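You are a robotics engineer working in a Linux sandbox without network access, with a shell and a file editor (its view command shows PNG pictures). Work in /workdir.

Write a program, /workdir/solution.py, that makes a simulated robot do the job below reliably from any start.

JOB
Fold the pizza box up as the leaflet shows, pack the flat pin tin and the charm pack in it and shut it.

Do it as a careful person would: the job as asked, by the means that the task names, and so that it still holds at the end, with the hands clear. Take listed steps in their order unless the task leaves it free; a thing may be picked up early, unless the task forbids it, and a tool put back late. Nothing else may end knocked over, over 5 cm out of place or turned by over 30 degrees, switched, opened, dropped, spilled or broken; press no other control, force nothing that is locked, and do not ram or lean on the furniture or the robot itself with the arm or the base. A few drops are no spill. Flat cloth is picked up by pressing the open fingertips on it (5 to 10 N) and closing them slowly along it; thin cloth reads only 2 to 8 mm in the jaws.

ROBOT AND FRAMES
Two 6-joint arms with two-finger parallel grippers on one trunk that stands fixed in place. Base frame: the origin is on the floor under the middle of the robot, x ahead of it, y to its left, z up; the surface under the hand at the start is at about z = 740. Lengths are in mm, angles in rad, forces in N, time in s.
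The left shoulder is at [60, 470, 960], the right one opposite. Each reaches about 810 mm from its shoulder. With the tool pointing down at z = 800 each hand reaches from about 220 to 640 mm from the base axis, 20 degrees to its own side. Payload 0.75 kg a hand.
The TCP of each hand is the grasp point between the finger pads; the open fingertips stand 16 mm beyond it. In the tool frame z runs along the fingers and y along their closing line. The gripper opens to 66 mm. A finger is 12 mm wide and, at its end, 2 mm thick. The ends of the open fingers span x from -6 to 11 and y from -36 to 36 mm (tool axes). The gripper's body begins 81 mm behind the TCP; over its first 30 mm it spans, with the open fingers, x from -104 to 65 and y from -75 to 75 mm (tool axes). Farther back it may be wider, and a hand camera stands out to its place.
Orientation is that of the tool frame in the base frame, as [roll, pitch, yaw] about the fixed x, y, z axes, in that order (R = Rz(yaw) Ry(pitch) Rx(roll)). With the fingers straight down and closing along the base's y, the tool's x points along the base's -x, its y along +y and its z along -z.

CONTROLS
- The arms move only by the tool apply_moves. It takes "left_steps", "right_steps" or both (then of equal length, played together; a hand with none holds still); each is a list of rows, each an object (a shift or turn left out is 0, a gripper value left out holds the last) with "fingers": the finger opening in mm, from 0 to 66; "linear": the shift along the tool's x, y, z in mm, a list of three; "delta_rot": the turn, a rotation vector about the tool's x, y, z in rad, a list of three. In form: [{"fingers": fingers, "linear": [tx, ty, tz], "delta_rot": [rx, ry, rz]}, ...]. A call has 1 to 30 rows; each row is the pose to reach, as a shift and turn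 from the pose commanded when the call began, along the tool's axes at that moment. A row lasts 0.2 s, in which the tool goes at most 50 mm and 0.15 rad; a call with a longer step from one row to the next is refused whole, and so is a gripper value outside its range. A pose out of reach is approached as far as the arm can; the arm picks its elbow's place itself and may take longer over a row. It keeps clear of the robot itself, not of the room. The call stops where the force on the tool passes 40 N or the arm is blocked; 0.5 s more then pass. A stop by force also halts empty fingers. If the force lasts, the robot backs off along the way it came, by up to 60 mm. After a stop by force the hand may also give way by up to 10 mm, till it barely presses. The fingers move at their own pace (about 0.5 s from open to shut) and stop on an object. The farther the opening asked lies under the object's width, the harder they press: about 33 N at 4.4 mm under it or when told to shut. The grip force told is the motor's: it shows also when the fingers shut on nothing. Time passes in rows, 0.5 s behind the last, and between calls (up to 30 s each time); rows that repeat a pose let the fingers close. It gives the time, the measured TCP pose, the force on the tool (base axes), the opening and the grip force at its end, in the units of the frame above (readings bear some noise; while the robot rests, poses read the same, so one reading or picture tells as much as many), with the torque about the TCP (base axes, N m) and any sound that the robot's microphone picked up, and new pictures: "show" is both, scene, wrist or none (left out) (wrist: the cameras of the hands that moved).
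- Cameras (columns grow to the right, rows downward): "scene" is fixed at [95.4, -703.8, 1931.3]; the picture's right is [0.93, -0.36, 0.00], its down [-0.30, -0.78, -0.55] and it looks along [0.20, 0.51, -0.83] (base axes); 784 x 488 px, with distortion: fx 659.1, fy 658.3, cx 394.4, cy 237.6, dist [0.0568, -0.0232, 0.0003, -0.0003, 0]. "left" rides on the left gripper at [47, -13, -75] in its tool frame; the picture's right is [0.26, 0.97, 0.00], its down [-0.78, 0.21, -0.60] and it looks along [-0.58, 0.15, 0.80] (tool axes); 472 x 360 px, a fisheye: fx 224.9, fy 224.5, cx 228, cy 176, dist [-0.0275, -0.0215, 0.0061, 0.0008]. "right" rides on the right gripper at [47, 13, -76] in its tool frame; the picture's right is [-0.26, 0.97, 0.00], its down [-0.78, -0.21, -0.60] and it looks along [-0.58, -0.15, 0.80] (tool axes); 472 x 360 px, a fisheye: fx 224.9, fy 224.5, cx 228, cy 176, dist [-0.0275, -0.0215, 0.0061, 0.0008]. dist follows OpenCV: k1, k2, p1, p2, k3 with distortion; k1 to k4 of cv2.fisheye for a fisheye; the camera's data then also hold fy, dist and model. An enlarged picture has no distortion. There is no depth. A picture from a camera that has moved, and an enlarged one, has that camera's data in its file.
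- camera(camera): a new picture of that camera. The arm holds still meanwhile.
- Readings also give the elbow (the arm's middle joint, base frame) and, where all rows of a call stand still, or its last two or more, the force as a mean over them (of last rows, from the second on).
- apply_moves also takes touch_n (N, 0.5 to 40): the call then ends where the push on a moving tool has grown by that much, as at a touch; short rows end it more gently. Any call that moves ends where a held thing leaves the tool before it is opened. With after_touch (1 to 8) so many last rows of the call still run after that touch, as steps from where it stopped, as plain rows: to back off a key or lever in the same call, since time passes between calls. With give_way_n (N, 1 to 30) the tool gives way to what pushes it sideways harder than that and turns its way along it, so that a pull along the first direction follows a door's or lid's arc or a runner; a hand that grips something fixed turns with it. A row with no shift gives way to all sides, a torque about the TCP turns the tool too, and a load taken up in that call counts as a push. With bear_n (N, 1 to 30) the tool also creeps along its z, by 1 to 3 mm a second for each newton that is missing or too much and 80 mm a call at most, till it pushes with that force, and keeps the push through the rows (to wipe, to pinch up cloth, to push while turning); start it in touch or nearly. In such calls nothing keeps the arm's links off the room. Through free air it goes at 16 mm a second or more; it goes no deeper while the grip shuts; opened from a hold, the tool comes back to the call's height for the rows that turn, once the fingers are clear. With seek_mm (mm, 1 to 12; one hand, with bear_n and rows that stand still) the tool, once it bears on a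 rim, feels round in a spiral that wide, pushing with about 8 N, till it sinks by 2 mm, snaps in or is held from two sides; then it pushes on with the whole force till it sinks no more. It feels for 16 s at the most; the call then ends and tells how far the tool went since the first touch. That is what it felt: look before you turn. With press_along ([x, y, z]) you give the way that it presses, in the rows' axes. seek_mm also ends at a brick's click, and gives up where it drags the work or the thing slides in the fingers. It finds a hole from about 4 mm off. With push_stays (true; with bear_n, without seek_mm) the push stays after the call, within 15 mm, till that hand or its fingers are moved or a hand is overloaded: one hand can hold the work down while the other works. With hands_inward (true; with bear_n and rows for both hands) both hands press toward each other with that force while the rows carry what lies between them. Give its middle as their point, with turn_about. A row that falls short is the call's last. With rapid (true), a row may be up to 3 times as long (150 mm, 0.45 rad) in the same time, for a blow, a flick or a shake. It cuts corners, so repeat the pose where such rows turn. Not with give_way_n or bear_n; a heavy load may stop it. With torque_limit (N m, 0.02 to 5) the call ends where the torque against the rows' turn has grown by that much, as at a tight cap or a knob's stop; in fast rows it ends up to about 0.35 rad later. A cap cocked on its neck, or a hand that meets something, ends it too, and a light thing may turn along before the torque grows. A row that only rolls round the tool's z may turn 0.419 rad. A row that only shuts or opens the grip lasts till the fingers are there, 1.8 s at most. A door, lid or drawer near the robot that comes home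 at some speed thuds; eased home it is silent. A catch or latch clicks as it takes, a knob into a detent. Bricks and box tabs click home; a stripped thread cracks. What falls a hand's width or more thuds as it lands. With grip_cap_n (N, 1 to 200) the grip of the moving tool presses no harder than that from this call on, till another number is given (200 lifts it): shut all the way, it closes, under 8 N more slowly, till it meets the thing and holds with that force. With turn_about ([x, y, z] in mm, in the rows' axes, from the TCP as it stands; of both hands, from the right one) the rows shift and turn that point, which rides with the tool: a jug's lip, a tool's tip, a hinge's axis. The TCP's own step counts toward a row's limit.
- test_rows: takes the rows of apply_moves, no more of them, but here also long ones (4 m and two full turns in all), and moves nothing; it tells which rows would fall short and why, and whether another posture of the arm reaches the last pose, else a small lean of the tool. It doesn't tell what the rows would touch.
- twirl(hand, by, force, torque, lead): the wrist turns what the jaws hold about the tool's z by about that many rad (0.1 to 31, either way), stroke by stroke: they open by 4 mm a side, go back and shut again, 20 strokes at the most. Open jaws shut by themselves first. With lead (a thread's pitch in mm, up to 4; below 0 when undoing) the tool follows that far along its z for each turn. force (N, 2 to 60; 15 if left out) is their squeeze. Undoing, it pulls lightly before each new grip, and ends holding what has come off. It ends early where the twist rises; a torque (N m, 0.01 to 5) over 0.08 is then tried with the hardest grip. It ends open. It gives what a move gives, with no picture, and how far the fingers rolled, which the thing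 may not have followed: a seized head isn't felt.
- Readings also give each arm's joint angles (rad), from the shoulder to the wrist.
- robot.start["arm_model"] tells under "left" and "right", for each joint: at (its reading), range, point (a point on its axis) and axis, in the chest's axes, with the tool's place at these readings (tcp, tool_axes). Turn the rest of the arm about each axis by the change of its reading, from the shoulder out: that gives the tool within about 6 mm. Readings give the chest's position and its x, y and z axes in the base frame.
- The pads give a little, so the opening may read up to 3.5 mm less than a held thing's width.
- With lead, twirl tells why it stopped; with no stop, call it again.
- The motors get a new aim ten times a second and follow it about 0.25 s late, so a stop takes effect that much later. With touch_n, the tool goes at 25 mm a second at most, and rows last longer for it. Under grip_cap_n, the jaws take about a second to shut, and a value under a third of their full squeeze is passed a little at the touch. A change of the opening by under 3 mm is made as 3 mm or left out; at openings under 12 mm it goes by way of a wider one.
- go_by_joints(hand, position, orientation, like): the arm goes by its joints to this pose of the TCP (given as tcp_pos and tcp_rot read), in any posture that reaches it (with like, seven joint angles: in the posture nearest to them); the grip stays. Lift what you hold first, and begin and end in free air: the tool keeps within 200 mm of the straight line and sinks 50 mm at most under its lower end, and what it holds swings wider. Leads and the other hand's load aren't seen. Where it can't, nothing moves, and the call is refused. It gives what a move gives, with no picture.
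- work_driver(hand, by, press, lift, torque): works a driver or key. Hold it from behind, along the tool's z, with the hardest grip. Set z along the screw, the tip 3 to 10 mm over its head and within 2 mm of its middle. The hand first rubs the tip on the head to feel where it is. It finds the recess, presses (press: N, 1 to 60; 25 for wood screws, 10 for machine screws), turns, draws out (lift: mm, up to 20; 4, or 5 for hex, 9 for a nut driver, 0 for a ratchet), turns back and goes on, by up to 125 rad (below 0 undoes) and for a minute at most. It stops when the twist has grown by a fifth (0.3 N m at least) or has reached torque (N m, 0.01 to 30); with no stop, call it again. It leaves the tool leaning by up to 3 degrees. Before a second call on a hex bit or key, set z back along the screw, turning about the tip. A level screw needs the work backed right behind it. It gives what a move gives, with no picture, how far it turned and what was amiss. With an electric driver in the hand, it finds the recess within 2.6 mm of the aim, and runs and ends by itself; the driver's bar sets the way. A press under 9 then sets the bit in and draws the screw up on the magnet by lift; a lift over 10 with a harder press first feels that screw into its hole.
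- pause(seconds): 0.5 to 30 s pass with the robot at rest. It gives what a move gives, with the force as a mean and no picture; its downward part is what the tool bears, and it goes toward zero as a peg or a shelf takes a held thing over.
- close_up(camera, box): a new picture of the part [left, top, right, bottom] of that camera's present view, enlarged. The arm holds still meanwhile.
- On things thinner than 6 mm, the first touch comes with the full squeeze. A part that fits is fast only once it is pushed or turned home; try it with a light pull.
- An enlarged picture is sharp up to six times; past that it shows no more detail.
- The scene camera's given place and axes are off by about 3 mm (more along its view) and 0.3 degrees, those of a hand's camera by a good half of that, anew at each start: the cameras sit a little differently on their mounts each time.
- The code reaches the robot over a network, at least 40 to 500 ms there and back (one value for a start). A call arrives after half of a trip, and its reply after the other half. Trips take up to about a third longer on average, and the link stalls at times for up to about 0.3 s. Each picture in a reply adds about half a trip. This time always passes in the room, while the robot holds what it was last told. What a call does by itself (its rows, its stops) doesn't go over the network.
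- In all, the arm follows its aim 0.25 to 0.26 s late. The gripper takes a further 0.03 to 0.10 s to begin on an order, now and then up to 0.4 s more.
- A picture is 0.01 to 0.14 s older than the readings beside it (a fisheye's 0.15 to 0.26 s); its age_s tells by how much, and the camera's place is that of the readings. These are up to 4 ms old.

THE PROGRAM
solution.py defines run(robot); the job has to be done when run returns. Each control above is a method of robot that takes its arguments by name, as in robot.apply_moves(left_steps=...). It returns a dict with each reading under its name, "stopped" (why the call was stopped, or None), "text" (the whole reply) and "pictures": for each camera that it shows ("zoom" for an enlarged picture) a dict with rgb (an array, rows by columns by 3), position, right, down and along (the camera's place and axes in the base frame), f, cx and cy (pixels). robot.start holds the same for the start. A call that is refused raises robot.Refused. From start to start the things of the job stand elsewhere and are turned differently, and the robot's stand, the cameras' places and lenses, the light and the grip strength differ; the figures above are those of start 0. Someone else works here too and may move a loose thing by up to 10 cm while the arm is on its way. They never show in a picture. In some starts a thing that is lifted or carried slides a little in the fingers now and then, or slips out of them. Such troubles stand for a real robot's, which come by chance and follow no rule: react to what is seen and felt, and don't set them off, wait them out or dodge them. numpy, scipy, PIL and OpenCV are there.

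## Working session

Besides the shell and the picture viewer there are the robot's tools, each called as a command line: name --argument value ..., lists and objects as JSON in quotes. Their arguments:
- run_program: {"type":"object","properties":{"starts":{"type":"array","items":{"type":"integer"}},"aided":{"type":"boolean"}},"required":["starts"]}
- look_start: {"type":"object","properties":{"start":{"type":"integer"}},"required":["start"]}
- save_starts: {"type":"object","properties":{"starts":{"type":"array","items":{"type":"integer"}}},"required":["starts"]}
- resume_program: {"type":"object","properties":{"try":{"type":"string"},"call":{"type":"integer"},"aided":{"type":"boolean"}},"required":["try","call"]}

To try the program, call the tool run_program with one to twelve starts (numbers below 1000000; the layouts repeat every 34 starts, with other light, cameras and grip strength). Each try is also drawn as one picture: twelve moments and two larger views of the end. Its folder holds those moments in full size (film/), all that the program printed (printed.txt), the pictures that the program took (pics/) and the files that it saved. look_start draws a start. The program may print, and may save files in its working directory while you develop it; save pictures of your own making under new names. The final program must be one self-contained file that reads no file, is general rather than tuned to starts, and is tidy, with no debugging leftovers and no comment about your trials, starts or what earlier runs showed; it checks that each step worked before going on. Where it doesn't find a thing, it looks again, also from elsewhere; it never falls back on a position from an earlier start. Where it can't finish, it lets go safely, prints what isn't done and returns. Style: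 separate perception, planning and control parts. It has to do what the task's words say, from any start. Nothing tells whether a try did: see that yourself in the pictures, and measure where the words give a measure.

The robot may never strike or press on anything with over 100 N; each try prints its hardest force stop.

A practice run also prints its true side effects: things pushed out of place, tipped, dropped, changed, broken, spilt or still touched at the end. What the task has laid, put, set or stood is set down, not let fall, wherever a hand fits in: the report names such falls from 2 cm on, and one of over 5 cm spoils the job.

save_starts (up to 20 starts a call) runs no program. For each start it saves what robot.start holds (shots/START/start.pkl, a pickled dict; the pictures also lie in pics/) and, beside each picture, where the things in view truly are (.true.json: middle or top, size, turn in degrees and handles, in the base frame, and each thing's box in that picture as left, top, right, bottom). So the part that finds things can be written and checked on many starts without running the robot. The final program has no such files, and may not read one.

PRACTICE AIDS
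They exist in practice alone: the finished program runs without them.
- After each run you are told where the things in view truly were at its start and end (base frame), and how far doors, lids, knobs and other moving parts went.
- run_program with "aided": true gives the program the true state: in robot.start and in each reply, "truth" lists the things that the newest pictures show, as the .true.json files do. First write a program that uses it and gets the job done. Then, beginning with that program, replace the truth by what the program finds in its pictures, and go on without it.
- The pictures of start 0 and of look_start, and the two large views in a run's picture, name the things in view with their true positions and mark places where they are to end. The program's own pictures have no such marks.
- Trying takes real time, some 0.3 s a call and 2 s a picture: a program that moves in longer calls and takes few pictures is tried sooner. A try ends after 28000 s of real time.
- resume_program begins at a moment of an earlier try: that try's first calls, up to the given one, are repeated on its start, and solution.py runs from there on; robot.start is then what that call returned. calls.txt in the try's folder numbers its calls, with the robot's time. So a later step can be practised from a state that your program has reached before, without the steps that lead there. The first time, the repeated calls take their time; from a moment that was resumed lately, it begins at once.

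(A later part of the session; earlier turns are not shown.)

```bash
cd /workdir && ls && wc -l src/*.py dev/*.py && cat src/a_geom.py src/c_ctl.py
```

```text
__pycache__
cam.py
dev
m0.png
mk.sh
model0.py
mont.py
mx.sh
old
pics
runs
shots
solution.py
src
st.py
start0
   160 src/a_geom.py
   314 src/b_see.py
   180 src/c_ctl.py
   478 src/d_plan.py
    45 dev/aid.py
    58 dev/dbg.py
    26 dev/dry.py
    17 dev/e1.py
    19 dev/e10.py
    17 dev/e11.py
     8 dev/e12.py
     4 dev/e13.py
     8 dev/e14.py
     6 dev/e15.py
     5 dev/e16.py
    15 dev/e17.py
    22 dev/e18.py
     6 dev/e19.py
    20 dev/e2.py
     4 dev/e20.py
    24 dev/e21.py
     9 dev/e22.py
     5 dev/e23.py
     9 dev/e24.py
    22 dev/e25.py
    33 dev/e26.py
    25 dev/e27.py
    19 dev/e28.py
    21 dev/e3.py
    19 dev/e4.py
    21 dev/e5.py
    28 dev/e6.py
    22 dev/e7.py
    26 dev/e8.py
    21 dev/e9.py
    60 dev/f1.py
    20 dev/f2.py
    51 dev/f3.py
    43 dev/f4.py
    36 dev/f5.py
    45 dev/f6.py
    37 dev/f7.py
    30 dev/f8.py
    34 dev/fit1.py
    19 dev/fit2.py
    25 dev/kin.py
    62 dev/lib0.py
    93 dev/lib1.py
    17 dev/plot.py
    98 dev/see0.py
     1 dev/state.py
    15 dev/t1.py
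    16 dev/t10.py
    11 dev/t11.py
    18 dev/t2.py
    28 dev/t3.py
    20 dev/t4.py
    35 dev/t5.py
    16 dev/t6.py
    49 dev/t7.py
    15 dev/t8.py
     7 dev/t9.py
    21 dev/x1.py
  2638 total
"""Folds a pizza box from its flat blank, packs two things in it and shuts it.

The file has four parts: models (the arms and the box), perception, control and planning.
Lengths are in mm and forces in N; angles are in rad unless their name or use says degrees.
"""
import cv2
import numpy as np
from scipy.ndimage import gaussian_filter1d
from scipy.spatial.transform import Rotation

X, Y, Z = np.eye(3)
TABLE = 740.0
FINGER_END = 15.6
rad, deg, norm = np.radians, np.degrees, np.linalg.norm


# ======================================================================== models

def vec(*values):
    return np.array(values, float)


def unit(v):
    return np.asarray(v, float) / norm(v)


def turn(v):
    """The rotation matrix of a rotation vector."""
    return Rotation.from_rotvec(v).as_matrix()


def rotvec(R):
    return Rotation.from_matrix(R).as_rotvec()


def rot_y(a):
    c, s = np.cos(a), np.sin(a)
    return np.array([[c, 0, s], [0, 1, 0], [-s, 0, c]])


def rot_z(a):
    c, s = np.cos(a), np.sin(a)
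    return np.array([[c, -s, 0], [s, c, 0], [0, 0, 1]])


def frame(z, y):
    """The tool orientation with the fingers along z and closing as nearly along y as may be."""
    z = unit(z)
    y = unit(y - z * np.dot(y, z))
    return np.c_[np.cross(y, z), y, z]


def wrap(a):
    return (a + np.pi) % (2 * np.pi) - np.pi


class Chain:
    """The kinematics of one arm: waist, shoulder, elbow, forearm roll, wrist pitch, wrist roll."""
    LOW = vec(-3.05, -1.81, .035, -3.05, -1.83, -3.05)
    HIGH = vec(3.05, 1.22, 3.1, 3.05, 2.199, 3.05)
    UPPER, FORE, HAND = vec(59.55, 0, 300), 300., 199.8

    def __init__(self, name):
        left = name == 'left'
        self.shoulder = vec(60, 470 if left else -470, 960)
        self.mirror = vec(-1, 1, 1, -1, 1, -1) if left else np.ones(6)

    def forward(self, q):
        """The TCP, the tool's axes, and each joint's axis and a point on it."""
        R1 = rot_z(q[0])
        R2 = R1 @ rot_y(q[1])
        R3 = R2 @ rot_y(q[2])
        R4 = R3 @ rot_z(q[3])
        R5 = R4 @ rot_y(q[4])
        elbow = self.shoulder + R2 @ self.UPPER
        wrist = elbow + R3[:, 2] * self.FORE
        axes = np.array([Z, R1[:, 1], R2[:, 1], R3[:, 2], R4[:, 1], R5[:, 2]])
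        points = np.array([self.shoulder, self.shoulder, elbow, wrist, wrist, wrist])
        return wrist + R5[:, 2] * self.HAND, R5 @ rot_z(q[5]), axes, points

    def inverse(self, p, R, near=None):
        w = p - R[:, 2] * self.HAND - self.shoulder
        upper, offset = norm(self.UPPER), np.arctan2(self.UPPER[0], self.UPPER[2])
        bend = np.arccos(np.clip((w @ w - upper ** 2 - self.FORE ** 2) / (2 * upper * self.FORE), -1, 1))
        lean = np.arctan2(np.hypot(w[0], w[1]), w[2]) - np.arctan2(self.FORE * np.sin(bend),
                                                                   upper + self.FORE * np.cos(bend))
        arm = vec(np.arctan2(w[1], w[0]), lean - offset, bend + offset)
        M = (rot_z(arm[0]) @ rot_y(lean + bend)).T @ R
        a, b, c = np.arctan2(M[1, 2], M[0, 2]), np.arccos(np.clip(M[2, 2], -1, 1)), np.arctan2(M[2, 1], -M[2, 0])
        both = np.r_[arm, a, b, c], np.r_[arm, wrap(a + np.pi), -b, wrap(c + np.pi)]
        return both[0] if near is None else min(both, key=lambda q: np.abs(q - near).sum())

    def levers(self, q, point, direction):
        """The lever (m) about each joint of a force on a point that is given in the tool frame."""
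        p, R, axes, points = self.forward(q)
        return np.einsum('ij,ij->i', np.cross(p + R @ point - points, direction), axes) / 1000

    def weight_levers(self, q):
        return self.levers(q, vec(10, 0, -110), -Z)


def mirrored(half):
    return half + [(-x, y) for x, y in half[::-1]]


class Box:
    """The blank as a tree of stiff panels. Its frame lies under the middle of the base, y toward the front wall."""
    THICK = 3.
    # name: parent, a point of the crease, the direction away from it, the outline (clockwise; * for each side)
    PANELS = {
        'base': (None, None, None, mirrored([(91.5, 96.5), (91.5, -96.5)])),
        'side*': ('base', (91.5, 0), (1, 0), [(91.5, 93.5), (141, 93.5), (141, -93.5), (91.5, -93.5)]),
        'front ear*': ('side*', (0, 93.5), (0, 1), [(95, 153.7), (129.3, 153.7), (139, 133.6), (139, 93.5), (95, 93.5)]),
        'back ear*': ('side*', (0, -93.5), (0, -1),
                      [(95, -93.5), (139, -93.5), (139, -130.7), (128, -149.8), (95, -149.8)]),
        'front wall': ('base', (0, 96.5), (0, 1), mirrored([(93.4, 145.5), (93.4, 96.5)])),
        'wall top': ('front wall', (0, 145.5), (0, 1), mirrored([(88.9, 152.5), (88.9, 145.5)])),
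        'inner wall': ('wall top', (0, 152.5), (0, 1), mirrored([(86.3, 200.1), (88.6, 152.5)])),
        'back wall': ('base', (0, -96.5), (0, -1), mirrored([(92, -96.5), (92, -146)])),
        'lid': ('back wall', (0, -146), (0, -1), mirrored([(87.3, -146), (87.3, -328.7)])),
        'wing*': ('lid', (87.3, 0), (1, 0), [(87.3, -152.7), (95.3, -152.7), (108.5, -164.2), (119, -180.7),
                                             (128, -198.8), (128, -307), (87.3, -322.5)]),
        'flap': ('lid', (0, -328.7), (0, -1), mirrored([(81.6, -328.7), (70.4, -369.2)])),
    }

    def __init__(self):
        self.parent, self.pivot, self.out, self.outline = {}, {}, {}, {}
        for key, (parent, pivot, out, outline) in self.PANELS.items():
            for s in (-1, 1) if '*' in key else (1,):
                mark = '+' if s > 0 else '-'
                name = key.replace('*', mark)
                self.outline[name] = (np.array(outline) * (s, 1))[::s]
                if parent:
                    self.parent[name] = parent.replace('*', mark)
                    self.pivot[name] = vec(s * pivot[0], pivot[1], self.THICK / 2)
                    self.out[name] = vec(s * out[0], out[1], 0)
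        self.names = list(self.outline)

    def poses(self, folds):
        """For each panel (R, t), which take its points from the flat blank to where these folds (degrees) put them."""
        poses = {'base': (np.eye(3), np.zeros(3))}
        for name, parent in self.parent.items():
            R, t = poses[parent]
            fold = turn(np.cross(self.out[name], Z) * rad(folds.get(name, 0.)))
            poses[name] = R @ fold, t + R @ (self.pivot[name] - fold @ self.pivot[name])
        return poses

    def place(self, panel, point, folds):
        """Where a point of the flat blank comes to lie, and how its panel is turned."""
        R, t = self.poses(folds)[panel]
        return R @ point + t, R

    def carries(self, name, panel):
        """Whether the crease of the first panel moves the second."""
        while panel != 'base' and panel != name:
            panel = self.parent[panel]
        return panel == name


BOX = Box()


# ======================================================================== control

class Stopped(Exception):
    """A manoeuvre did not go as planned; it may be tried again."""


class Step:
    """A place in the box's frame for the working point of a hand to go to. What is left out stays as it is.

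    R: the tool's axes; push: the force to exert; point: the working point in the tool frame; pace: mm for each row.
    """

    def __init__(self, at=None, R=None, push=None, fingers=None, point=None, pace=40., wait=0):
        self.at, self.R, self.push, self.fingers, self.point = at, R, push, fingers, point
        self.pace, self.wait = pace, wait

    def moved(self, shift, pace=40.):
        return Step(self.at + shift, self.R, None, self.fingers, self.point, pace)


class Arm:
    """Leads a point of one hand along true places, and aims past them by what sag, friction and a push take away."""
    SAG = vec(0, -2.3, -.1, 0, .3, 0), vec(0, 57.8, 21.9, 108, 55, -148)
    FRICTION = vec(2.7, 5, 6.1, 2.7, 5, 3.8), vec(.2, .585, .5, .23, .1, .06)
    STIFFNESS = vec(250, 260, 500, 55, 100, 30)

    def __init__(self, name, world, reply):
        self.name, self.world, self.chain = name, world, world.chains[name]
        self.toward = Y if name == 'left' else -Y
        self.point, self.push, self.fingers = vec(5, 0, FINGER_END), np.zeros(3), 66.
        self.way, self.trim = np.zeros(6), np.zeros((2, 6))
        self.read(reply)
        self.command, self.goal = self.reading, self.q

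    def read(self, reply):
        name = self.name
        if name + '_tcp_pos' in reply:
            self.reading = vec(*reply[name + '_tcp_pos']), Rotation.from_euler('xyz', reply[name + '_tcp_rot']).as_matrix()
            self.q = self.chain.inverse(*self.reading, np.delete(reply[name + '_joint angles'], 2) * self.chain.mirror)
            self.opening = reply[name + '_opening']

    def pose(self, q=None):
        """The true place of the working point and the tool's true axes."""
        p, R = self.world.into_box(*self.world.tool(self.name, self.q if q is None else q))
        return p + R @ self.point, R

    def aim(self):
        return self.pose(self.goal)

    def miss(self):
        return self.pose()[0] - self.aim()[0]

    def joints(self, p, R, near):
        o, B = self.world.box()
        return self.world.readings(self.name, o + B @ p, B @ R, near)

    def levers(self, q, point, push):
        return self.chain.levers(q, point, self.world.box()[1] @ push)

    def band(self, q, point, push):
        """The middle and the half width of the band in which each joint comes to rest off its command."""
        bend = self.SAG[1] * self.chain.weight_levers(q) - 1000 * self.levers(q, point, push) / self.STIFFNESS
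        return (self.SAG[0] + bend) / 1000, (self.FRICTION[0] + self.FRICTION[1] * np.abs(bend)) / 1000

    def reaches(self, steps):
        """Whether the arm gets through these steps with room to spare in all joints, and is never nearly stretched."""
        now, q = (*self.aim(), self.point, np.zeros(3)), self.goal
        for step in steps:
            at, R, point, push = now = [old if new is None else new
                                        for old, new in zip(now, (step.at, step.R, step.point, step.push))]
            q = self.joints(at - R @ point, R, q)
            middle, half = self.band(q, point, push)
            if q[2] < .73 or (q - middle - half < Chain.LOW + .05).any() or (q - middle + half > Chain.HIGH - .02).any():
                return False
        return True

    def shares(self):
        return np.array([1 + self.way, 1 - self.way]) / 2

    def rows(self, steps):
        """The commanded poses and openings for these steps, one for each row."""
        rows, last = [], self.command
        for step in steps:
            self.point = self.point if step.point is None else step.point
            (p0, R0), f0 = self.aim(), self.push
            p1, R1, f1 = (old if new is None else np.asarray(new, float)
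                          for old, new in ((p0, step.at), (R0, step.R), (f0, step.push)))
            self.fingers = self.fingers if step.fingers is None else step.fingers
            swing = rotvec(R0.T @ R1)
            count = int(max(norm(p1 - p0) / step.pace, norm(swing) / min(.13, step.pace / 150), norm(f1 - f0) / 4)) + 1
            for share in np.arange(1, count + 1) / count:
                R = R0 @ turn(swing * share)
                q = self.joints(p0 + (p1 - p0) * share - R @ self.point, R, self.goal)
                self.way = np.clip(self.way + (q - self.goal) / .002, -1, 1)
                self.goal, self.push = q, f0 + (f1 - f0) * share
                middle, half = self.band(q, self.point, self.push)
                p, R = self.chain.forward(q - middle + self.way * half - (self.shares() * self.trim).sum(0))[:2]
                rest = rotvec(last[1].T @ R)
                parts = int(max(norm(p - last[0]) / 48, norm(rest) / .145)) + 1
                rows += [(last[0] + (p - last[0]) * k / parts, last[1] @ turn(rest * k / parts), self.fingers)
                         for k in range(1, parts + 1)]
                last = p, R
            rows += [(*last, self.fingers)] * step.wait
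        return rows

    def learn(self):
        """Notes, after a free move, by how much each joint missed on its present way."""
        self.trim = np.clip(self.trim + .4 * self.shares() * (self.q - self.goal), -.006, .006)


class Rig:
    """The robot: plays steps with one hand or both and takes pictures."""
    MOST_ROWS = 30

    def __init__(self, robot, world):
        self.robot, self.world, self.clicks = robot, world, 0
        self.arms = [Arm(name, world, robot.start) for name in ('left', 'right')]

    def call(self, control, **arguments):
        try:
            reply = getattr(self.robot, control)(**arguments)
        except self.robot.Refused as refusal:
            raise Stopped(f'a call was refused: {refusal}')
        self.clicks += reply['text'].partition('heard:')[2].count('click')
        for arm in self.arms:
            arm.read(reply)
        return reply

    def play(self, plans, **options):
        """Plays each arm's steps, all at once."""
        rows = {arm: arm.rows(steps) for arm, steps in plans.items()}
        length = max(map(len, rows.values()))
        for first in range(0, length, self.MOST_ROWS):
            parts = {arm: (r + r[-1:] * length)[first:min(first + self.MOST_ROWS, length)] for arm, r in rows.items()}
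            steps = {arm.name + '_steps': [dict(linear=((p - arm.command[0]) @ arm.command[1]).tolist(), fingers=float(f),
                                                delta_rot=rotvec(arm.command[1].T @ R).tolist()) for p, R, f in part]
                     for arm, part in parts.items()}
            reply = self.call('apply_moves', **steps, **options)
            if reply['stopped'] or 'out of reach' in reply['text']:
                raise Stopped(reply['stopped'] or 'a pose was out of reach')
            for arm, part in parts.items():
                arm.command = part[-1][:2]

    def move(self, arm, *steps, **options):
        self.play({arm: steps}, **options)

    def go(self, arm, step, over=100.):
        """Takes a hand to a step's place in free air: up, across at that height or higher, and down."""
        arm.point = vec(5, 0, FINGER_END)
        at, steps = arm.aim()[0], []
        if arm.push.any():
            steps += [Step(push=np.zeros(3)), Step(at + 15 * Z, pace=8)]
        if at[2] < over:
            steps.append(Step(at + max(over - at[2], 15) * Z, pace=25))
        if step.at[2] < over:
            steps.append(step.moved((over - step.at[2]) * Z))
        self.move(arm, *steps, step.moved(0, 25 if step.at[2] < over else 40))
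        arm.learn()

    def insist(self, arm, most):
        """Pushes harder, up to that force, till the hand has got to its aim."""
        along = unit(arm.push)
        give = 1000 * (arm.levers(arm.q, arm.point, along) ** 2 / arm.STIFFNESS).sum()
        while -arm.miss() @ along > .8 and norm(arm.push) < most - .01:
            force = norm(arm.push) + max(2, -arm.miss() @ along / give)
            self.move(arm, Step(push=along * min(force, most), wait=1))

    def sync(self, arm, lift=15.):
        """Makes the commanded pose known, at the start or after a stop, by going to one just above the present pose."""
        p, R = arm.reading[0] + lift * Z, arm.reading[1]
        self.call('go_by_joints', hand=arm.name, position=p.tolist(), like=np.insert(arm.q * arm.chain.mirror, 2, 0).tolist(),
                  orientation=Rotation.from_matrix(R).as_euler('xyz').tolist())
        arm.command, arm.goal, arm.push = (p, R), arm.q, np.zeros(3)
        middle, half = arm.band(arm.q, arm.point, arm.push)
        arm.way = np.clip((arm.chain.inverse(p, R, arm.q) - arm.q + middle) / half, -1, 1)

    def picture(self, name):
        return View(self.call('camera', camera=name)['pictures'][name])
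```

```bash
cd /workdir && cat src/d_plan.py
```

```text
# ======================================================================== planning

class Unfinished(Exception):
    """A step of the job could not be done."""


class Stance:
    """A way to hold a hand. The jaws close along `outward`, and the hand leans (degrees) `toward` its camera's side.

    edge: the place on the finger's end that does the work, along the tool's x.
    """

    def __init__(self, outward, toward, lean, edge=10.):
        self.outward, self.toward, self.lean, self.edge = outward, toward, rad(lean), edge

    def step(self, at, tilt=0., opening=66., finger=1, **more):
        """Puts the end of the outer pad (1), the inner one (-1) or their middle (0) at a place; tilts the top outward."""
        c, s = np.cos(rad(tilt)), np.sin(rad(tilt))
        R = frame(-(self.outward * s + Z * c) * np.cos(self.lean) - self.toward * np.sin(self.lean), self.outward * c - Z * s)
        flip = np.sign(R[:, 0] @ self.toward)
        point = vec(self.edge, finger * flip * opening / 2, FINGER_END)
        return Step(np.asarray(at, float), R * (flip, flip, 1), point=point, **{'fingers': opening, **more})


class Crease:
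    """A crease that lies on the table, at one place along it, and the width of the card beyond it."""
    WIDTHS = {'side': 49.5, 'wing': 40.7, 'wall top': 54.6, 'lid': 223.2}

    def __init__(self, name, along):
        self.name, self.out, self.width = name, BOX.out[name], self.WIDTHS[name.rstrip('+-')]
        self.origin = BOX.pivot[name] + np.abs(np.cross(self.out, Z)) * along

    def radial(self, fold):
        return self.out * np.cos(rad(fold)) + Z * np.sin(rad(fold))

    def normal(self, fold):
        return self.radial(fold + 90)

    def at(self, fold, inset=0., height=0.):
        """A point of the folded card, inset from its edge and above its outer face."""
        return self.origin + (self.width - inset) * self.radial(fold) + (height - BOX.THICK / 2) * self.normal(fold)


def sided(name, s):
    return name + ('+' if s > 0 else '-')


def rest_after(fold):
    """The angle to which a crease springs back from a fold."""
    return max(.6 * (fold - 12), min(fold, 10))


def first_in_reach(arm, plans):
    """The first of these plans, each some lists of steps, that the arm reaches."""
    for plan in plans:
        if arm.reaches(sum(plan, [])):
            return plan
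    raise Stopped('no posture reaches the place')


class Moves:
    """The single manoeuvres. Most come to a place above their work, look there, work, withdraw and look again."""
    NO_PUSH = np.zeros(3)
    BEFORE, BEHIND = Stance(Y, -X, 3, 7), Stance(-Y, -X, 3, 7)

    def __init__(self, robot):
        self.world = World()
        self.rig = Rig(robot, self.world)
        self.left, self.right = self.rig.arms
        self.move = self.rig.move

    def look(self, arm):
        raise NotImplementedError

    def fold(self, name):
        return self.world.folds[name]

    def approach(self, arm, step):
        self.rig.go(arm, step)
        self.look(arm)

    def review(self, arm, **expected):
        """Looks at what a manoeuvre has done."""
        self.world.expect(expected)
        self.look(arm)

    def feel(self, arm, height):
        self.world.feel(arm.name, arm.q, arm.point, TABLE + height)

    def park(self, arm):
        self.rig.go(arm, Stance(X, arm.toward, 15).step((-20, 270 * arm.toward[1], 150), finger=0))

    def hold(self, arm, x, y, lean=35., force=26., opening=66.):
        """Holds the card down with both fingertips."""
        step = Stance(X, arm.toward, lean).step((x, y, BOX.THICK), 0, opening, 0, pace=4)
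        if arm.push.any() and norm(arm.aim()[0] - step.at) < 10:
            return
        self.approach(arm, step.moved(75 * Z))
        self.move(arm, step.moved(10 * Z, 20), step, Step(push=-force * Z))
        self.feel(arm, BOX.THICK)

    def drag(self, x, y):
        """Slides the box by its flat lid, so that its middle comes to this place of the base frame."""
        arm, step = self.right, Stance(X, -Y, 0, 5).step((0, -200, BOX.THICK), finger=0, pace=4)
        self.approach(arm, step.moved(75 * Z))
        at, R = self.world.into_box(vec(x, y, TABLE) + step.at, step.R)
        self.move(arm, step.moved(10 * Z, 20), step, Step(push=-15 * Z))
        self.feel(arm, BOX.THICK)
        self.move(arm, Step(push=-15 * Z + 6 * unit(at - step.at)), Step(at, R, pace=10, wait=1), Step(push=self.NO_PUSH),
                  Step(at + 15 * Z, pace=8), Step(at + 110 * Z))
        self.world.set_box(vec(x, y, 0), (10, 2))
        self.look(arm)

    def lift_edge(self, arm, crease, stances, tilt, top, grip):
        """Presses a pad against the edge of card that lies flat, and lifts it by friction."""
        def plan(stance):
            def step(at, **more):
                return stance.step(at, tilt, 40, **more)
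            beside = step(crease.at(0, -4, .3), pace=4)
            down = [beside.moved(70 * Z), beside.moved(10 * Z, 15), beside, Step(push=-3 * Z)]
            arc = [step(crease.at(0, 0, .3), push=-6 * crease.out), step(crease.at(0, 1.3, .7), push=2 * Z - grip * crease.out, wait=2)]
            for fold in np.linspace(0, top, int(rad(top) * crease.width / 4))[1:]:
                force = 2.5 * crease.normal(fold) - grip * crease.radial(fold) * np.interp(rad(fold) * crease.width, (50, 100), (1, .6))
                arc.append(step(crease.at(fold, 1.3, 1), push=force, pace=5))
            return down, arc
        down, arc = first_in_reach(arm, map(plan, stances))
        self.approach(arm, down[0])
        self.move(arm, *down[1:])
        self.feel(arm, .3)
        self.move(arm, *arc)
        end = arc[-1]
        lower = crease.at(min(rest_after(top) + 5, top), -4, 1) - end.at
        self.move(arm, Step(push=end.push / 3), *[Step(crease.at(a, 1, 1), pace=12) for a in np.linspace(top, rest_after(top) + 5, 7)],
                  Step(end.at + lower + 15 * crease.out, push=self.NO_PUSH, pace=6), Step(end.at + lower + 25 * crease.out + 60 * Z))

    def sweep(self, arm, crease, target, most=28.):
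        """Pushes a panel that stands off the table over to an angle, with a pad on its outer face."""
        def plan(tilt0, lean):
            start, stance = self.fold(crease.name), Stance(crease.out, arm.toward if crease.out[0] else -X, lean)
            below = min(12, crease.at(start)[2] - 1.5 - max(0, 3 - tilt0))

            def step(fold, off=0., force=1., **more):
                tilt = np.interp(fold, (45, 90), (tilt0, 0))
                if fold < 90 - tilt:
                    at = crease.at(fold) - np.interp(fold, (start + 20, start + 50), (below, 12)) * crease.radial(90 - tilt)
                else:
                    at = crease.at(fold, np.interp(fold, (100, 135), (12, 7)))
                push = crease.normal(max(fold, 72)) * force * np.interp(fold, (20, 60, 90, 135, 165), (8, 6, 7, 11, 16))
                return stance.step(at + off, tilt, push=push, **more)
            come = [step(start, 12 * crease.out + 70 * Z, 0), step(start, 9 * crease.out + 6 * Z, 0, pace=15),
                    step(start, 5 * crease.out, 0, pace=5)]
            over = [step(a, pace=7) for a in np.linspace(start, target, int(abs(target - start) / 7) + 2)] + [Step(wait=1)]
            back = [step(a, force=0, pace=10) for a in np.linspace(target, 78, int((target - 78) / 10) + 2)]
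            return come, over, back + [back[-1].moved(8 * crease.out + 65 * Z, 20)]

        def best():
            return first_in_reach(arm, (plan(*p) for p in ((20, 15), (15, 20), (10, 25), (5, 30), (0, 30), (0, 38), (0, 45), (0, 52))))
        self.approach(arm, best()[0][0])
        come, over, back = best()
        self.move(arm, *come, *over)
        self.rig.insist(arm, most)
        self.move(arm, *back)
        self.review(arm, **{crease.name: max(rest_after(target), min(target - 5, 85))})

    def turn_ear(self, arm, s, end, target=167.):
        """Turns an ear of a raised side in, well past its place, with a finger that stands upright behind it."""
        side, ear = sided('side', s), sided('front ear' if end > 0 else 'back ear', s)

        def plan(lean, tilt0):
            start, stance = self.fold(ear), Stance(s * X, end * Y, lean, 0)

            def step(fold, wall=80., **more):
                at = BOX.place(ear, vec(s * 104, end * 131.5, 0), {side: wall, ear: fold})[0]
                at = np.maximum(at - s * X * np.interp(fold, (85, 100), (0, 2.4)), (-np.inf, -np.inf, 13))
                return stance.step(at, np.interp(fold, (50, 100, 150), (tilt0, 0, -12)), np.interp(fold, (95, 125), (66, 0)), **more)
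            over = [step(start - 28, pace=15)] + [step(a, pace=8) for a in np.linspace(start - 15, target, 20)] + [Step(wait=1)]
            back = [step(a, 74, pace=12) for a in np.linspace(target, rest_after(target) - 15, 8)]
            return [over[0].moved(70 * Z)], over, back + [back[-1].moved(80 * Z + end * 30 * Y, 20)]

        def best():
            return first_in_reach(arm, (plan(*p) for p in ((30, 16), (30, 10), (35, 6), (40, 3), (45, 0), (52, 0))))
        self.approach(arm, best()[0][0])
        _, over, back = best()
        self.move(arm, *over, grip_cap_n=25)
        if norm(arm.miss()) > 12:
            raise Stopped('the finger did not get round with the ear')
        self.move(arm, *back)
        self.review(arm, **{ear: 88, side: 76})

    def roll_over(self):
        """Gets a finger under the lifted front strip, stands the front wall up and rolls the strip over the ears."""
        arm, stance, names = self.left, Stance(Y, -X, 8, 5), ('front wall', 'wall top', 'inner wall')

        def step(folds, **more):
            total, folds = sum(folds), dict(zip(names, folds))
            tilt = np.interp(total, (180, 225, 255, 268), (35, 22, 6, 0))
            at, R = BOX.place('inner wall', vec(-10, 183 if total > 77 else 200, -1.2), folds)
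            at = np.maximum(at + 1.2 * Y - (total <= 77) * vec(0, 3.8, 16.6), (-np.inf, -np.inf, 4))
            span = (np.interp(total, (240, 268), (101, 98)) - at[1]) / np.cos(rad(tilt))
            opening = np.clip(span, 0, 66) if folds['front wall'] >= 90 else 0
            return stance.step(at, tilt, opening, -1, push=R @ Z * np.interp(total, (110, 180, 240, 265), (0, 8, 8, 0)), **more)
        self.approach(arm, step([self.fold(n) for n in names]).moved(20 * Y + 60 * Z))
        wall, top, inner = now = [self.fold(n) for n in names]
        self.move(arm, step(now).moved(20 * Y, 15), step(now).moved(5 * Y, 10),
                  *[step((a, top + 6, inner + 6), pace=8) for a in np.linspace(wall, 90, 18)], grip_cap_n=25)
        self.move(arm, *[step(f, pace=6) for f in np.linspace((90, top + 6, inner + 6), (90, 90, 90), 25)])

    def latch(self):
        """While the left hand keeps the rolled wall together, the right one presses its top down till the tabs click."""
        left, right, at = self.left, self.right, self.left.pose()[0]
        press = Stance(-X, -Y, 8, 5).step((-76, 90, 53), 47, 0, pace=3)
        self.move(left, Step(at - 2 * Z, push=-6 * Z, fingers=0, wait=5), grip_cap_n=10)
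        self.rig.go(right, press.moved(vec(-40, -120, 50)))
        self.move(right, press.moved(vec(-20, 0, 30)), press.moved(9 * Z, 15), press, Step(push=-26 * Z, wait=2))
        self.rig.play({right: [Step(push=-28 * Z, wait=6)], left: [Step(at - 9 * Z, push=-20 * Z, pace=2, wait=2)]})
        self.rig.play({right: [Step(push=self.NO_PUSH), press.moved(vec(-20, 0, 30), 10), press.moved(vec(-40, -160, 90))],
                       left: [Step(wait=8), Step(push=self.NO_PUSH)]})
        self.move(left, Step(fingers=20, wait=2), Step(at + 80 * Z, pace=12))
        self.review(right, **{'front wall': 90, 'wall top': 85, 'inner wall': 95, 'side+': 89, 'side-': 89})

    def press_wall(self):
        """Presses the latched front wall home."""
        arm, step = self.left, Stance(X, Y, 15).step((0, 90, 53), 0, 60, 0, pace=3)
        self.approach(arm, step.moved(60 * Z))
        self.move(arm, step.moved(8 * Z, 10), step, Step(push=-32 * Z, wait=2))
        self.move(arm, Step(push=self.NO_PUSH), step.moved(15 * Z, 8), step.moved(70 * Z))
        self.review(arm, **{'front wall': 90, 'wall top': 90, 'inner wall': 90})

    def twist(self, name, point, heading, closing, lower_lid):
        """Takes a panel on the rim of the lifted lid by its faces and turns it up about its crease."""
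        arm, target = self.right, 118.

        def step(fold, level=1., out=0., **more):
            folds = {'back wall': self.fold('back wall') * level, 'lid': self.fold('lid') * level, name: fold}
            at, R = BOX.place(name, point - out * heading, folds)
            return Step(at, R @ frame(heading, closing), point=vec(5, 0, FINGER_END), **more)

        def level(fold):
            return np.interp(fold, (20, 100), (1, 0)) if lower_lid else 1
        self.approach(arm, step(self.fold(name), out=80, fingers=40))
        start, rest = self.fold(name), rest_after(target) - 4
        self.move(arm, step(start, out=45, pace=15), step(start, pace=8), Step(fingers=0, wait=4), grip_cap_n=200)
        if not 1.2 < arm.opening < 5:
            raise Stopped('the jaws missed the card')
        self.move(arm, *[step(a, level(a), pace=16) for a in np.linspace(start, target, 18)], Step(wait=1))
        self.move(arm, *[step(a, level(target), pace=18) for a in np.linspace(target, rest, 8)], Step(fingers=24, wait=2),
                  step(rest, level(target), 45, pace=10), step(rest, level(target), 90))
        self.review(arm, **{name: rest, 'lid': 6 if lower_lid else self.fold('lid') - 2})

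    def under_lid(self, wall, lid, reach, off=1.5, ahead=0., up=0., pace=8.):
        """The step that puts the shut fingers under the lid, that far from its crease."""
        at, R = BOX.place('lid', vec(0, -146 - reach, -off), {'back wall': wall, 'lid': lid})
        at[2] = max(at[2], 2.6)
        tilt = min(np.interp(at[2], (2, 20, 45, 60), (49, 57, 66, 70)), np.interp(wall + lid, (110, 180), (70, 25)))
        return self.BEHIND.step(at, tilt, 0, push=ahead * Y + up * R @ Z, pace=pace)

    def raise_lid(self):
        """Gets under the lid's end, lifts it and stands the back wall up by the lid's root."""
        arm, step = self.right, self.under_lid
        self.approach(arm, step(0, 0, 250, -100))
        self.move(arm, step(0, 0, 235, -14, pace=15), step(0, 0, 228, -5, pace=4), step(0, 0, 222, pace=4),
                  step(0, 0, 182, pace=5), step(0, 0, 176, ahead=4, pace=3))
        self.move(arm, *[step(0, a, np.interp(a, (15, 45, 65), (176, 165, 140)), ahead=np.interp(a, (10, 35), (3, 1)), pace=10)
                         for a in np.r_[2:21:1.5, 24:67:4]])
        self.move(arm, *[step(0, 67, reach, up=100 / reach, pace=10) for reach in (110, 80, 60, 45, 32)],
                  *[step(a, np.interp(a, (0, 20, 45, 72), (67, 58, 48, 41)), 32, up=4, pace=5) for a in np.linspace(0, 70, 13)])
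        self.move(arm, step(50, 35, 32), step(25, 30, 40, 15), step(25, 30, 70, 40, pace=15), step(25, 30, 150, 110, pace=20))
        self.review(arm, **{'back wall': 25, 'lid': 21})

    @staticmethod
    def on_lid(wall, lid, reach, off=0.):
        return BOX.place('lid', vec(0, -146 - reach, -off), {'back wall': wall, 'lid': lid})[0]

    def straddle(self, upper, lower, ahead, down=0., pace=4.):
        """The step that puts one fingertip on the back wall and the other one on the lid."""
        span = upper - lower
        return self.BEHIND.step(lower, deg(np.arctan2(span[2], span[1])), min(norm(span), 66), push=ahead * Y - down * Z, pace=pace)

    def pitch_lid(self, gape, ahead, down):
        """The step in which the wide open fingers keep the back wall upright and the lid that far from shut."""
        lower, reaches = vec(0, -98, 42), (40, 70)
        reach = np.interp(66, [norm(self.on_lid(90, 90 - gape, r) - lower) for r in reaches], reaches)
        return self.straddle(self.on_lid(90, 90 - gape, reach), lower, ahead, down)

    def on_flap(self, gape, flap, tilt, off=0., inward=0., down=0., pace=4.):
        """The step that puts a pad on the outside of the flap."""
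        at, R = BOX.place('flap', vec(0, -357.7, -off), {'back wall': 90, 'lid': 90 - gape, 'flap': flap})
        return self.BEFORE.step(at, tilt, 50, push=inward * R @ Z - down * Z, pace=pace)

    def lower_lid(self):
        """Against a finger before the front wall, stands the back wall up and brings the wings down into the box."""
        left, right, stop = self.left, self.right, self.BEFORE.step((0, 100, 38), 58, 0, pace=4)
        self.approach(left, stop.moved(vec(0, 50, 70)))
        self.move(left, stop.moved(12 * Y, 15), stop)
        self.approach(right, self.under_lid(self.fold('back wall'), self.fold('lid'), 150, 110))
        wall, lid = self.fold('back wall'), self.fold('lid')
        self.move(right, self.under_lid(wall, lid, 55, 40, pace=15), self.under_lid(wall, lid, 35, 10), self.under_lid(wall, lid, 32, pace=4))
        rise = []
        for a, b in np.linspace((wall, lid), (90, 42), 14):
            upper, tilt = self.on_lid(a, b, 32, 1.5), rad(np.interp(a, (30, 90), (66, 57)))
            lower = upper - np.interp(a, (45, 85), (.01, 42)) * vec(0, np.cos(tilt), np.sin(tilt))
            rise.append(self.straddle(upper, lower, np.interp(a, (30, 90), (2, 6)), pace=5))
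        self.rig.play({right: rise, left: [Step(wait=8), Step(push=-2 * Y, wait=3), Step(push=-5 * Y)]})
        spread = [self.straddle(self.on_lid(90, b, reach), vec(0, -98, 42), 7, 2) for b, reach in np.linspace((44, 35), (50, 56), 4)]
        self.move(right, *spread, *[self.pitch_lid(gape, 7, 3) for gape in (35, 30, 25)])
        self.rig.play({left: [Step(push=self.NO_PUSH), stop.moved(vec(0, 50, 7), 15), stop.moved(vec(0, 60, 125), 20)],
                       right: [self.pitch_lid(20, 1, 3)]})
        self.review(left, **{'back wall': 90, 'lid': 70})

    def tuck_flap(self):
        """Bends the flap in, brings it down behind the front wall and presses the lid home."""
        left, right = self.left, self.right
        gape, flap = 180 - self.fold('back wall') - self.fold('lid'), self.fold('flap')
        self.move(left, self.on_flap(gape, flap, 35, 40, pace=15), self.on_flap(gape, flap, 35, 10, pace=10), self.on_flap(gape, flap, 35))
        for fold, tilt, force in np.linspace((flap, 35, 2), (102, 50, 6), 6)[1:]:
            self.rig.play({left: [self.on_flap(gape, fold, tilt, inward=force)], right: [self.pitch_lid(20, force, 2)]})
        self.move(left, *[self.on_flap(a, 102, 45, inward=6) for a in np.linspace(gape, 14, 4)])
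        for a in (12, 9.5):
            self.rig.play({left: [self.on_flap(a, 102, 42, inward=6, down=2)], right: [self.pitch_lid(a, 6, 4)]})
        at = left.aim()[0]
        self.rig.play({left: [Step(at + vec(0, 8, 1), push=self.NO_PUSH, pace=2), Step(at + vec(0, 15, 6), pace=5)],
                       right: [self.pitch_lid(8, 2, 5)]})
        press = self.BEFORE.step((0, 70, 52), 8, 0, push=-4 * Z, pace=3, wait=2)
        self.move(left, self.BEFORE.step((0, 110, 125), 40, 0, pace=15), press.moved(55 * Z, 15), press.moved(30 * Z, 8), press)
        self.rig.insist(left, 12)
        at = right.aim()[0]
        self.move(right, Step(push=self.NO_PUSH), Step(at + vec(0, -8, 20), pace=5), Step(at + vec(0, -60, 120), pace=15))
        self.move(left, Step(push=self.NO_PUSH), press.moved(10 * Z, 3), press.moved(vec(0, 60, 90)))
        self.review(left, **{'back wall': 89, 'lid': 91, 'flap': 87})

    def pack(self, thing, x):
        """Takes a thing by its long sides and sets it down in the box."""
        arm = self.left

        def plan(place, quarter, lean, swing):
            top, axes = self.world.into_box(*place)
            toward = axes @ rot_z(quarter * np.pi / 2) @ X
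            take = Stance(np.cross(toward, Z), toward, lean, 5).step(top - 11 * Z, finger=0, pace=5)
            toward = rot_z(swing) @ Y
            leave = Stance(np.cross(toward, Z), toward, lean, 5).step((x, 0, BOX.THICK + thing.size[2] - 12), opening=0, finger=0, pace=4)
            return [take.moved(70 * Z), take.moved(20 * Z, 15), take], [leave.moved(62 * Z, 25), leave.moved(10 * Z, 12), leave]

        def best():
            place = self.find(thing)
            return first_in_reach(arm, (plan(place, quarter, lean, 0) for lean in (25, 30, 20, 35, 15) for quarter in thing.quarters))
        self.rig.go(arm, best()[0][0])
        come, carry = best()
        self.move(arm, *come, Step(fingers=0, wait=5), grip_cap_n=15)
        if abs(arm.opening - thing.size[1]) > 6:
            raise Stopped(f'the jaws missed the {thing.name}')
        self.move(arm, Step(come[-1].at + 20 * Z, pace=10), Step(come[-1].at + 50 * Z, pace=20), *carry)
        self.move(arm, Step(fingers=min(66, thing.size[1] + 12), wait=3), Step(carry[-1].at + 20 * Z, pace=8), Step(carry[-1].at + 100 * Z))


class Job(Moves):
    """The steps of the job in the leaflet's order. Each is checked, and tried again where it has not worked."""
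    FOLDING_PLACE, PACKING_PLACE = (405., -105.), (405., -45.)

    def achieve(self, what, done, action, tries=4):
        for _ in range(tries):
            if done():
                return
            try:
                action()
            except Stopped as stop:
                print(f'{what}: {stop}')
                self.recover()
        if not done():
            raise Unfinished(what)

    def recover(self):
        for arm in self.rig.arms:
            self.rig.sync(arm)
        for arm in self.rig.arms:
            self.move(arm, Step(fingers=min(66, arm.opening + 12), wait=2))
            self.park(arm)
        self.look(self.right)

    def place_box(self, x, y):
        def there():
            o, B = self.world.box()
            return norm(o[:2] - (x, y)) < 9 and abs(B[1, 0]) < rad(2.5)
        self.achieve('slide the box into reach', there, lambda: self.drag(x, y))

    def raise_side(self, s):
        name = sided('side', s)
        if self.fold(name) < 6:
            self.hold(self.left, -45 * s, 25 - 15 * s)
            stances = (Stance(s * X, -Y, lean) for lean in (8, 16, 24, 32))
            self.lift_edge(self.right, Crease(name, -25 * s), stances, 6, 28, 12)
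            self.review(self.right, **{name: 10})
        else:
            self.hold(self.left, 0, 105)
            self.sweep(self.right, Crease(name, -40), 150)

    def fold_sides(self):
        for enough in (6, 70):
            for s in (1, -1):
                self.achieve('fold the side walls up', lambda: self.fold(sided('side', s)) > enough, lambda: self.raise_side(s))

    def fold_ears(self):
        def turn_in(s, end):
            if end < 0:
                self.hold(self.left, 0, 105)
            else:
                self.steady_back()
            self.turn_ear(self.left if end > 0 else self.right, s, end)
        for end, name in ((-1, 'back ear'), (1, 'front ear')):
            for s in (1, -1):
                self.achieve('turn the ears in', lambda: self.fold(sided(name, s)) > 80, lambda: turn_in(s, end))

    def steady_back(self):
        if not self.right.push.any():
            self.park(self.left)
        self.hold(self.right, 0, -70, 30, 24, 50)

    def fold_front(self):
        def set_side(name):
            self.steady_back()
            self.sweep(self.left, Crease(name, 60), 91, 12)

        def lifted():
            return self.fold('wall top') + self.fold('inner wall') > 8

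        def lift():
            self.steady_back()
            self.lift_edge(self.left, Crease('wall top', -10), [Stance(Y, -X, 8)], 8, 60, 12)
            self.review(self.left, **{'wall top': 18})

        def roll():
            for name in ('side-', 'side+'):
                self.achieve('stand the side walls upright', lambda: self.fold(name) > 82, lambda: set_side(name))
            self.achieve('lift the front strip', lifted, lift)
            self.steady_back()
            self.roll_over()
            self.latch()
        self.achieve('fold the front wall and latch it', lambda: self.fold('front wall') > 80 and self.fold('wall top') > 70, roll)
        self.achieve('press the front wall home', lambda: self.fold('wall top') > 86, self.press_wall)

    def fold_lid_rim(self):
        def lift():
            self.hold(self.left, 0, 15, 20, 26, 50)
            self.lift_edge(self.right, Crease('lid', 0), [Stance(-Y, -X, 8)], 13, 70, 12)
            self.review(self.right, lid=26)

        def turn_up(name, *grasp):
            self.achieve('lift the lid', lambda: self.fold('lid') + self.fold('back wall') > 16, lift)
            self.hold(self.left, 0, 15, 20, 26, 50)
            self.twist(name, *grasp)

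        def set_wing(name):
            self.hold(self.left, 0, 15, 20, 26, 50)
            self.sweep(self.right, Crease(name, -250), 172)
        for s in (-1, 1):
            name, grasp = sided('wing', s), (vec(s * 112, -284, 1.5), unit(vec(-s * .176, 1, 0)), -s * Z, False)
            self.achieve('fold the wings up', lambda: self.fold(name) > 40, lambda: turn_up(name, *grasp))
        self.achieve('fold the flap up', lambda: self.fold('flap') > 40,
                     lambda: turn_up('flap', vec(0, -342, 1.5), unit(vec(.14, 1, 0)), Z, True))
        for name in ('wing+', 'wing-'):
            self.achieve('fold the wings up', lambda: self.fold(name) > 87, lambda: set_wing(name))

    def fold_back(self):
        def stand_up():
            self.hold(self.left, 0, 42, 33, 22, 44)
            self.raise_lid()
        self.achieve('raise the back wall', lambda: self.fold('back wall') > 15, stand_up)

    def pack_things(self):
        for thing, x in zip(THINGS, (-44, 36)):
            self.achieve(f'pack the {thing.name}', lambda: self.packed(thing), lambda: self.pack(thing, x))

    def shut(self):
        def close():
            self.lower_lid()
            self.tuck_flap()
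        self.achieve('shut the lid', lambda: self.fold('back wall') > 83 and self.fold('back wall') + self.fold('lid') > 174, close)
```

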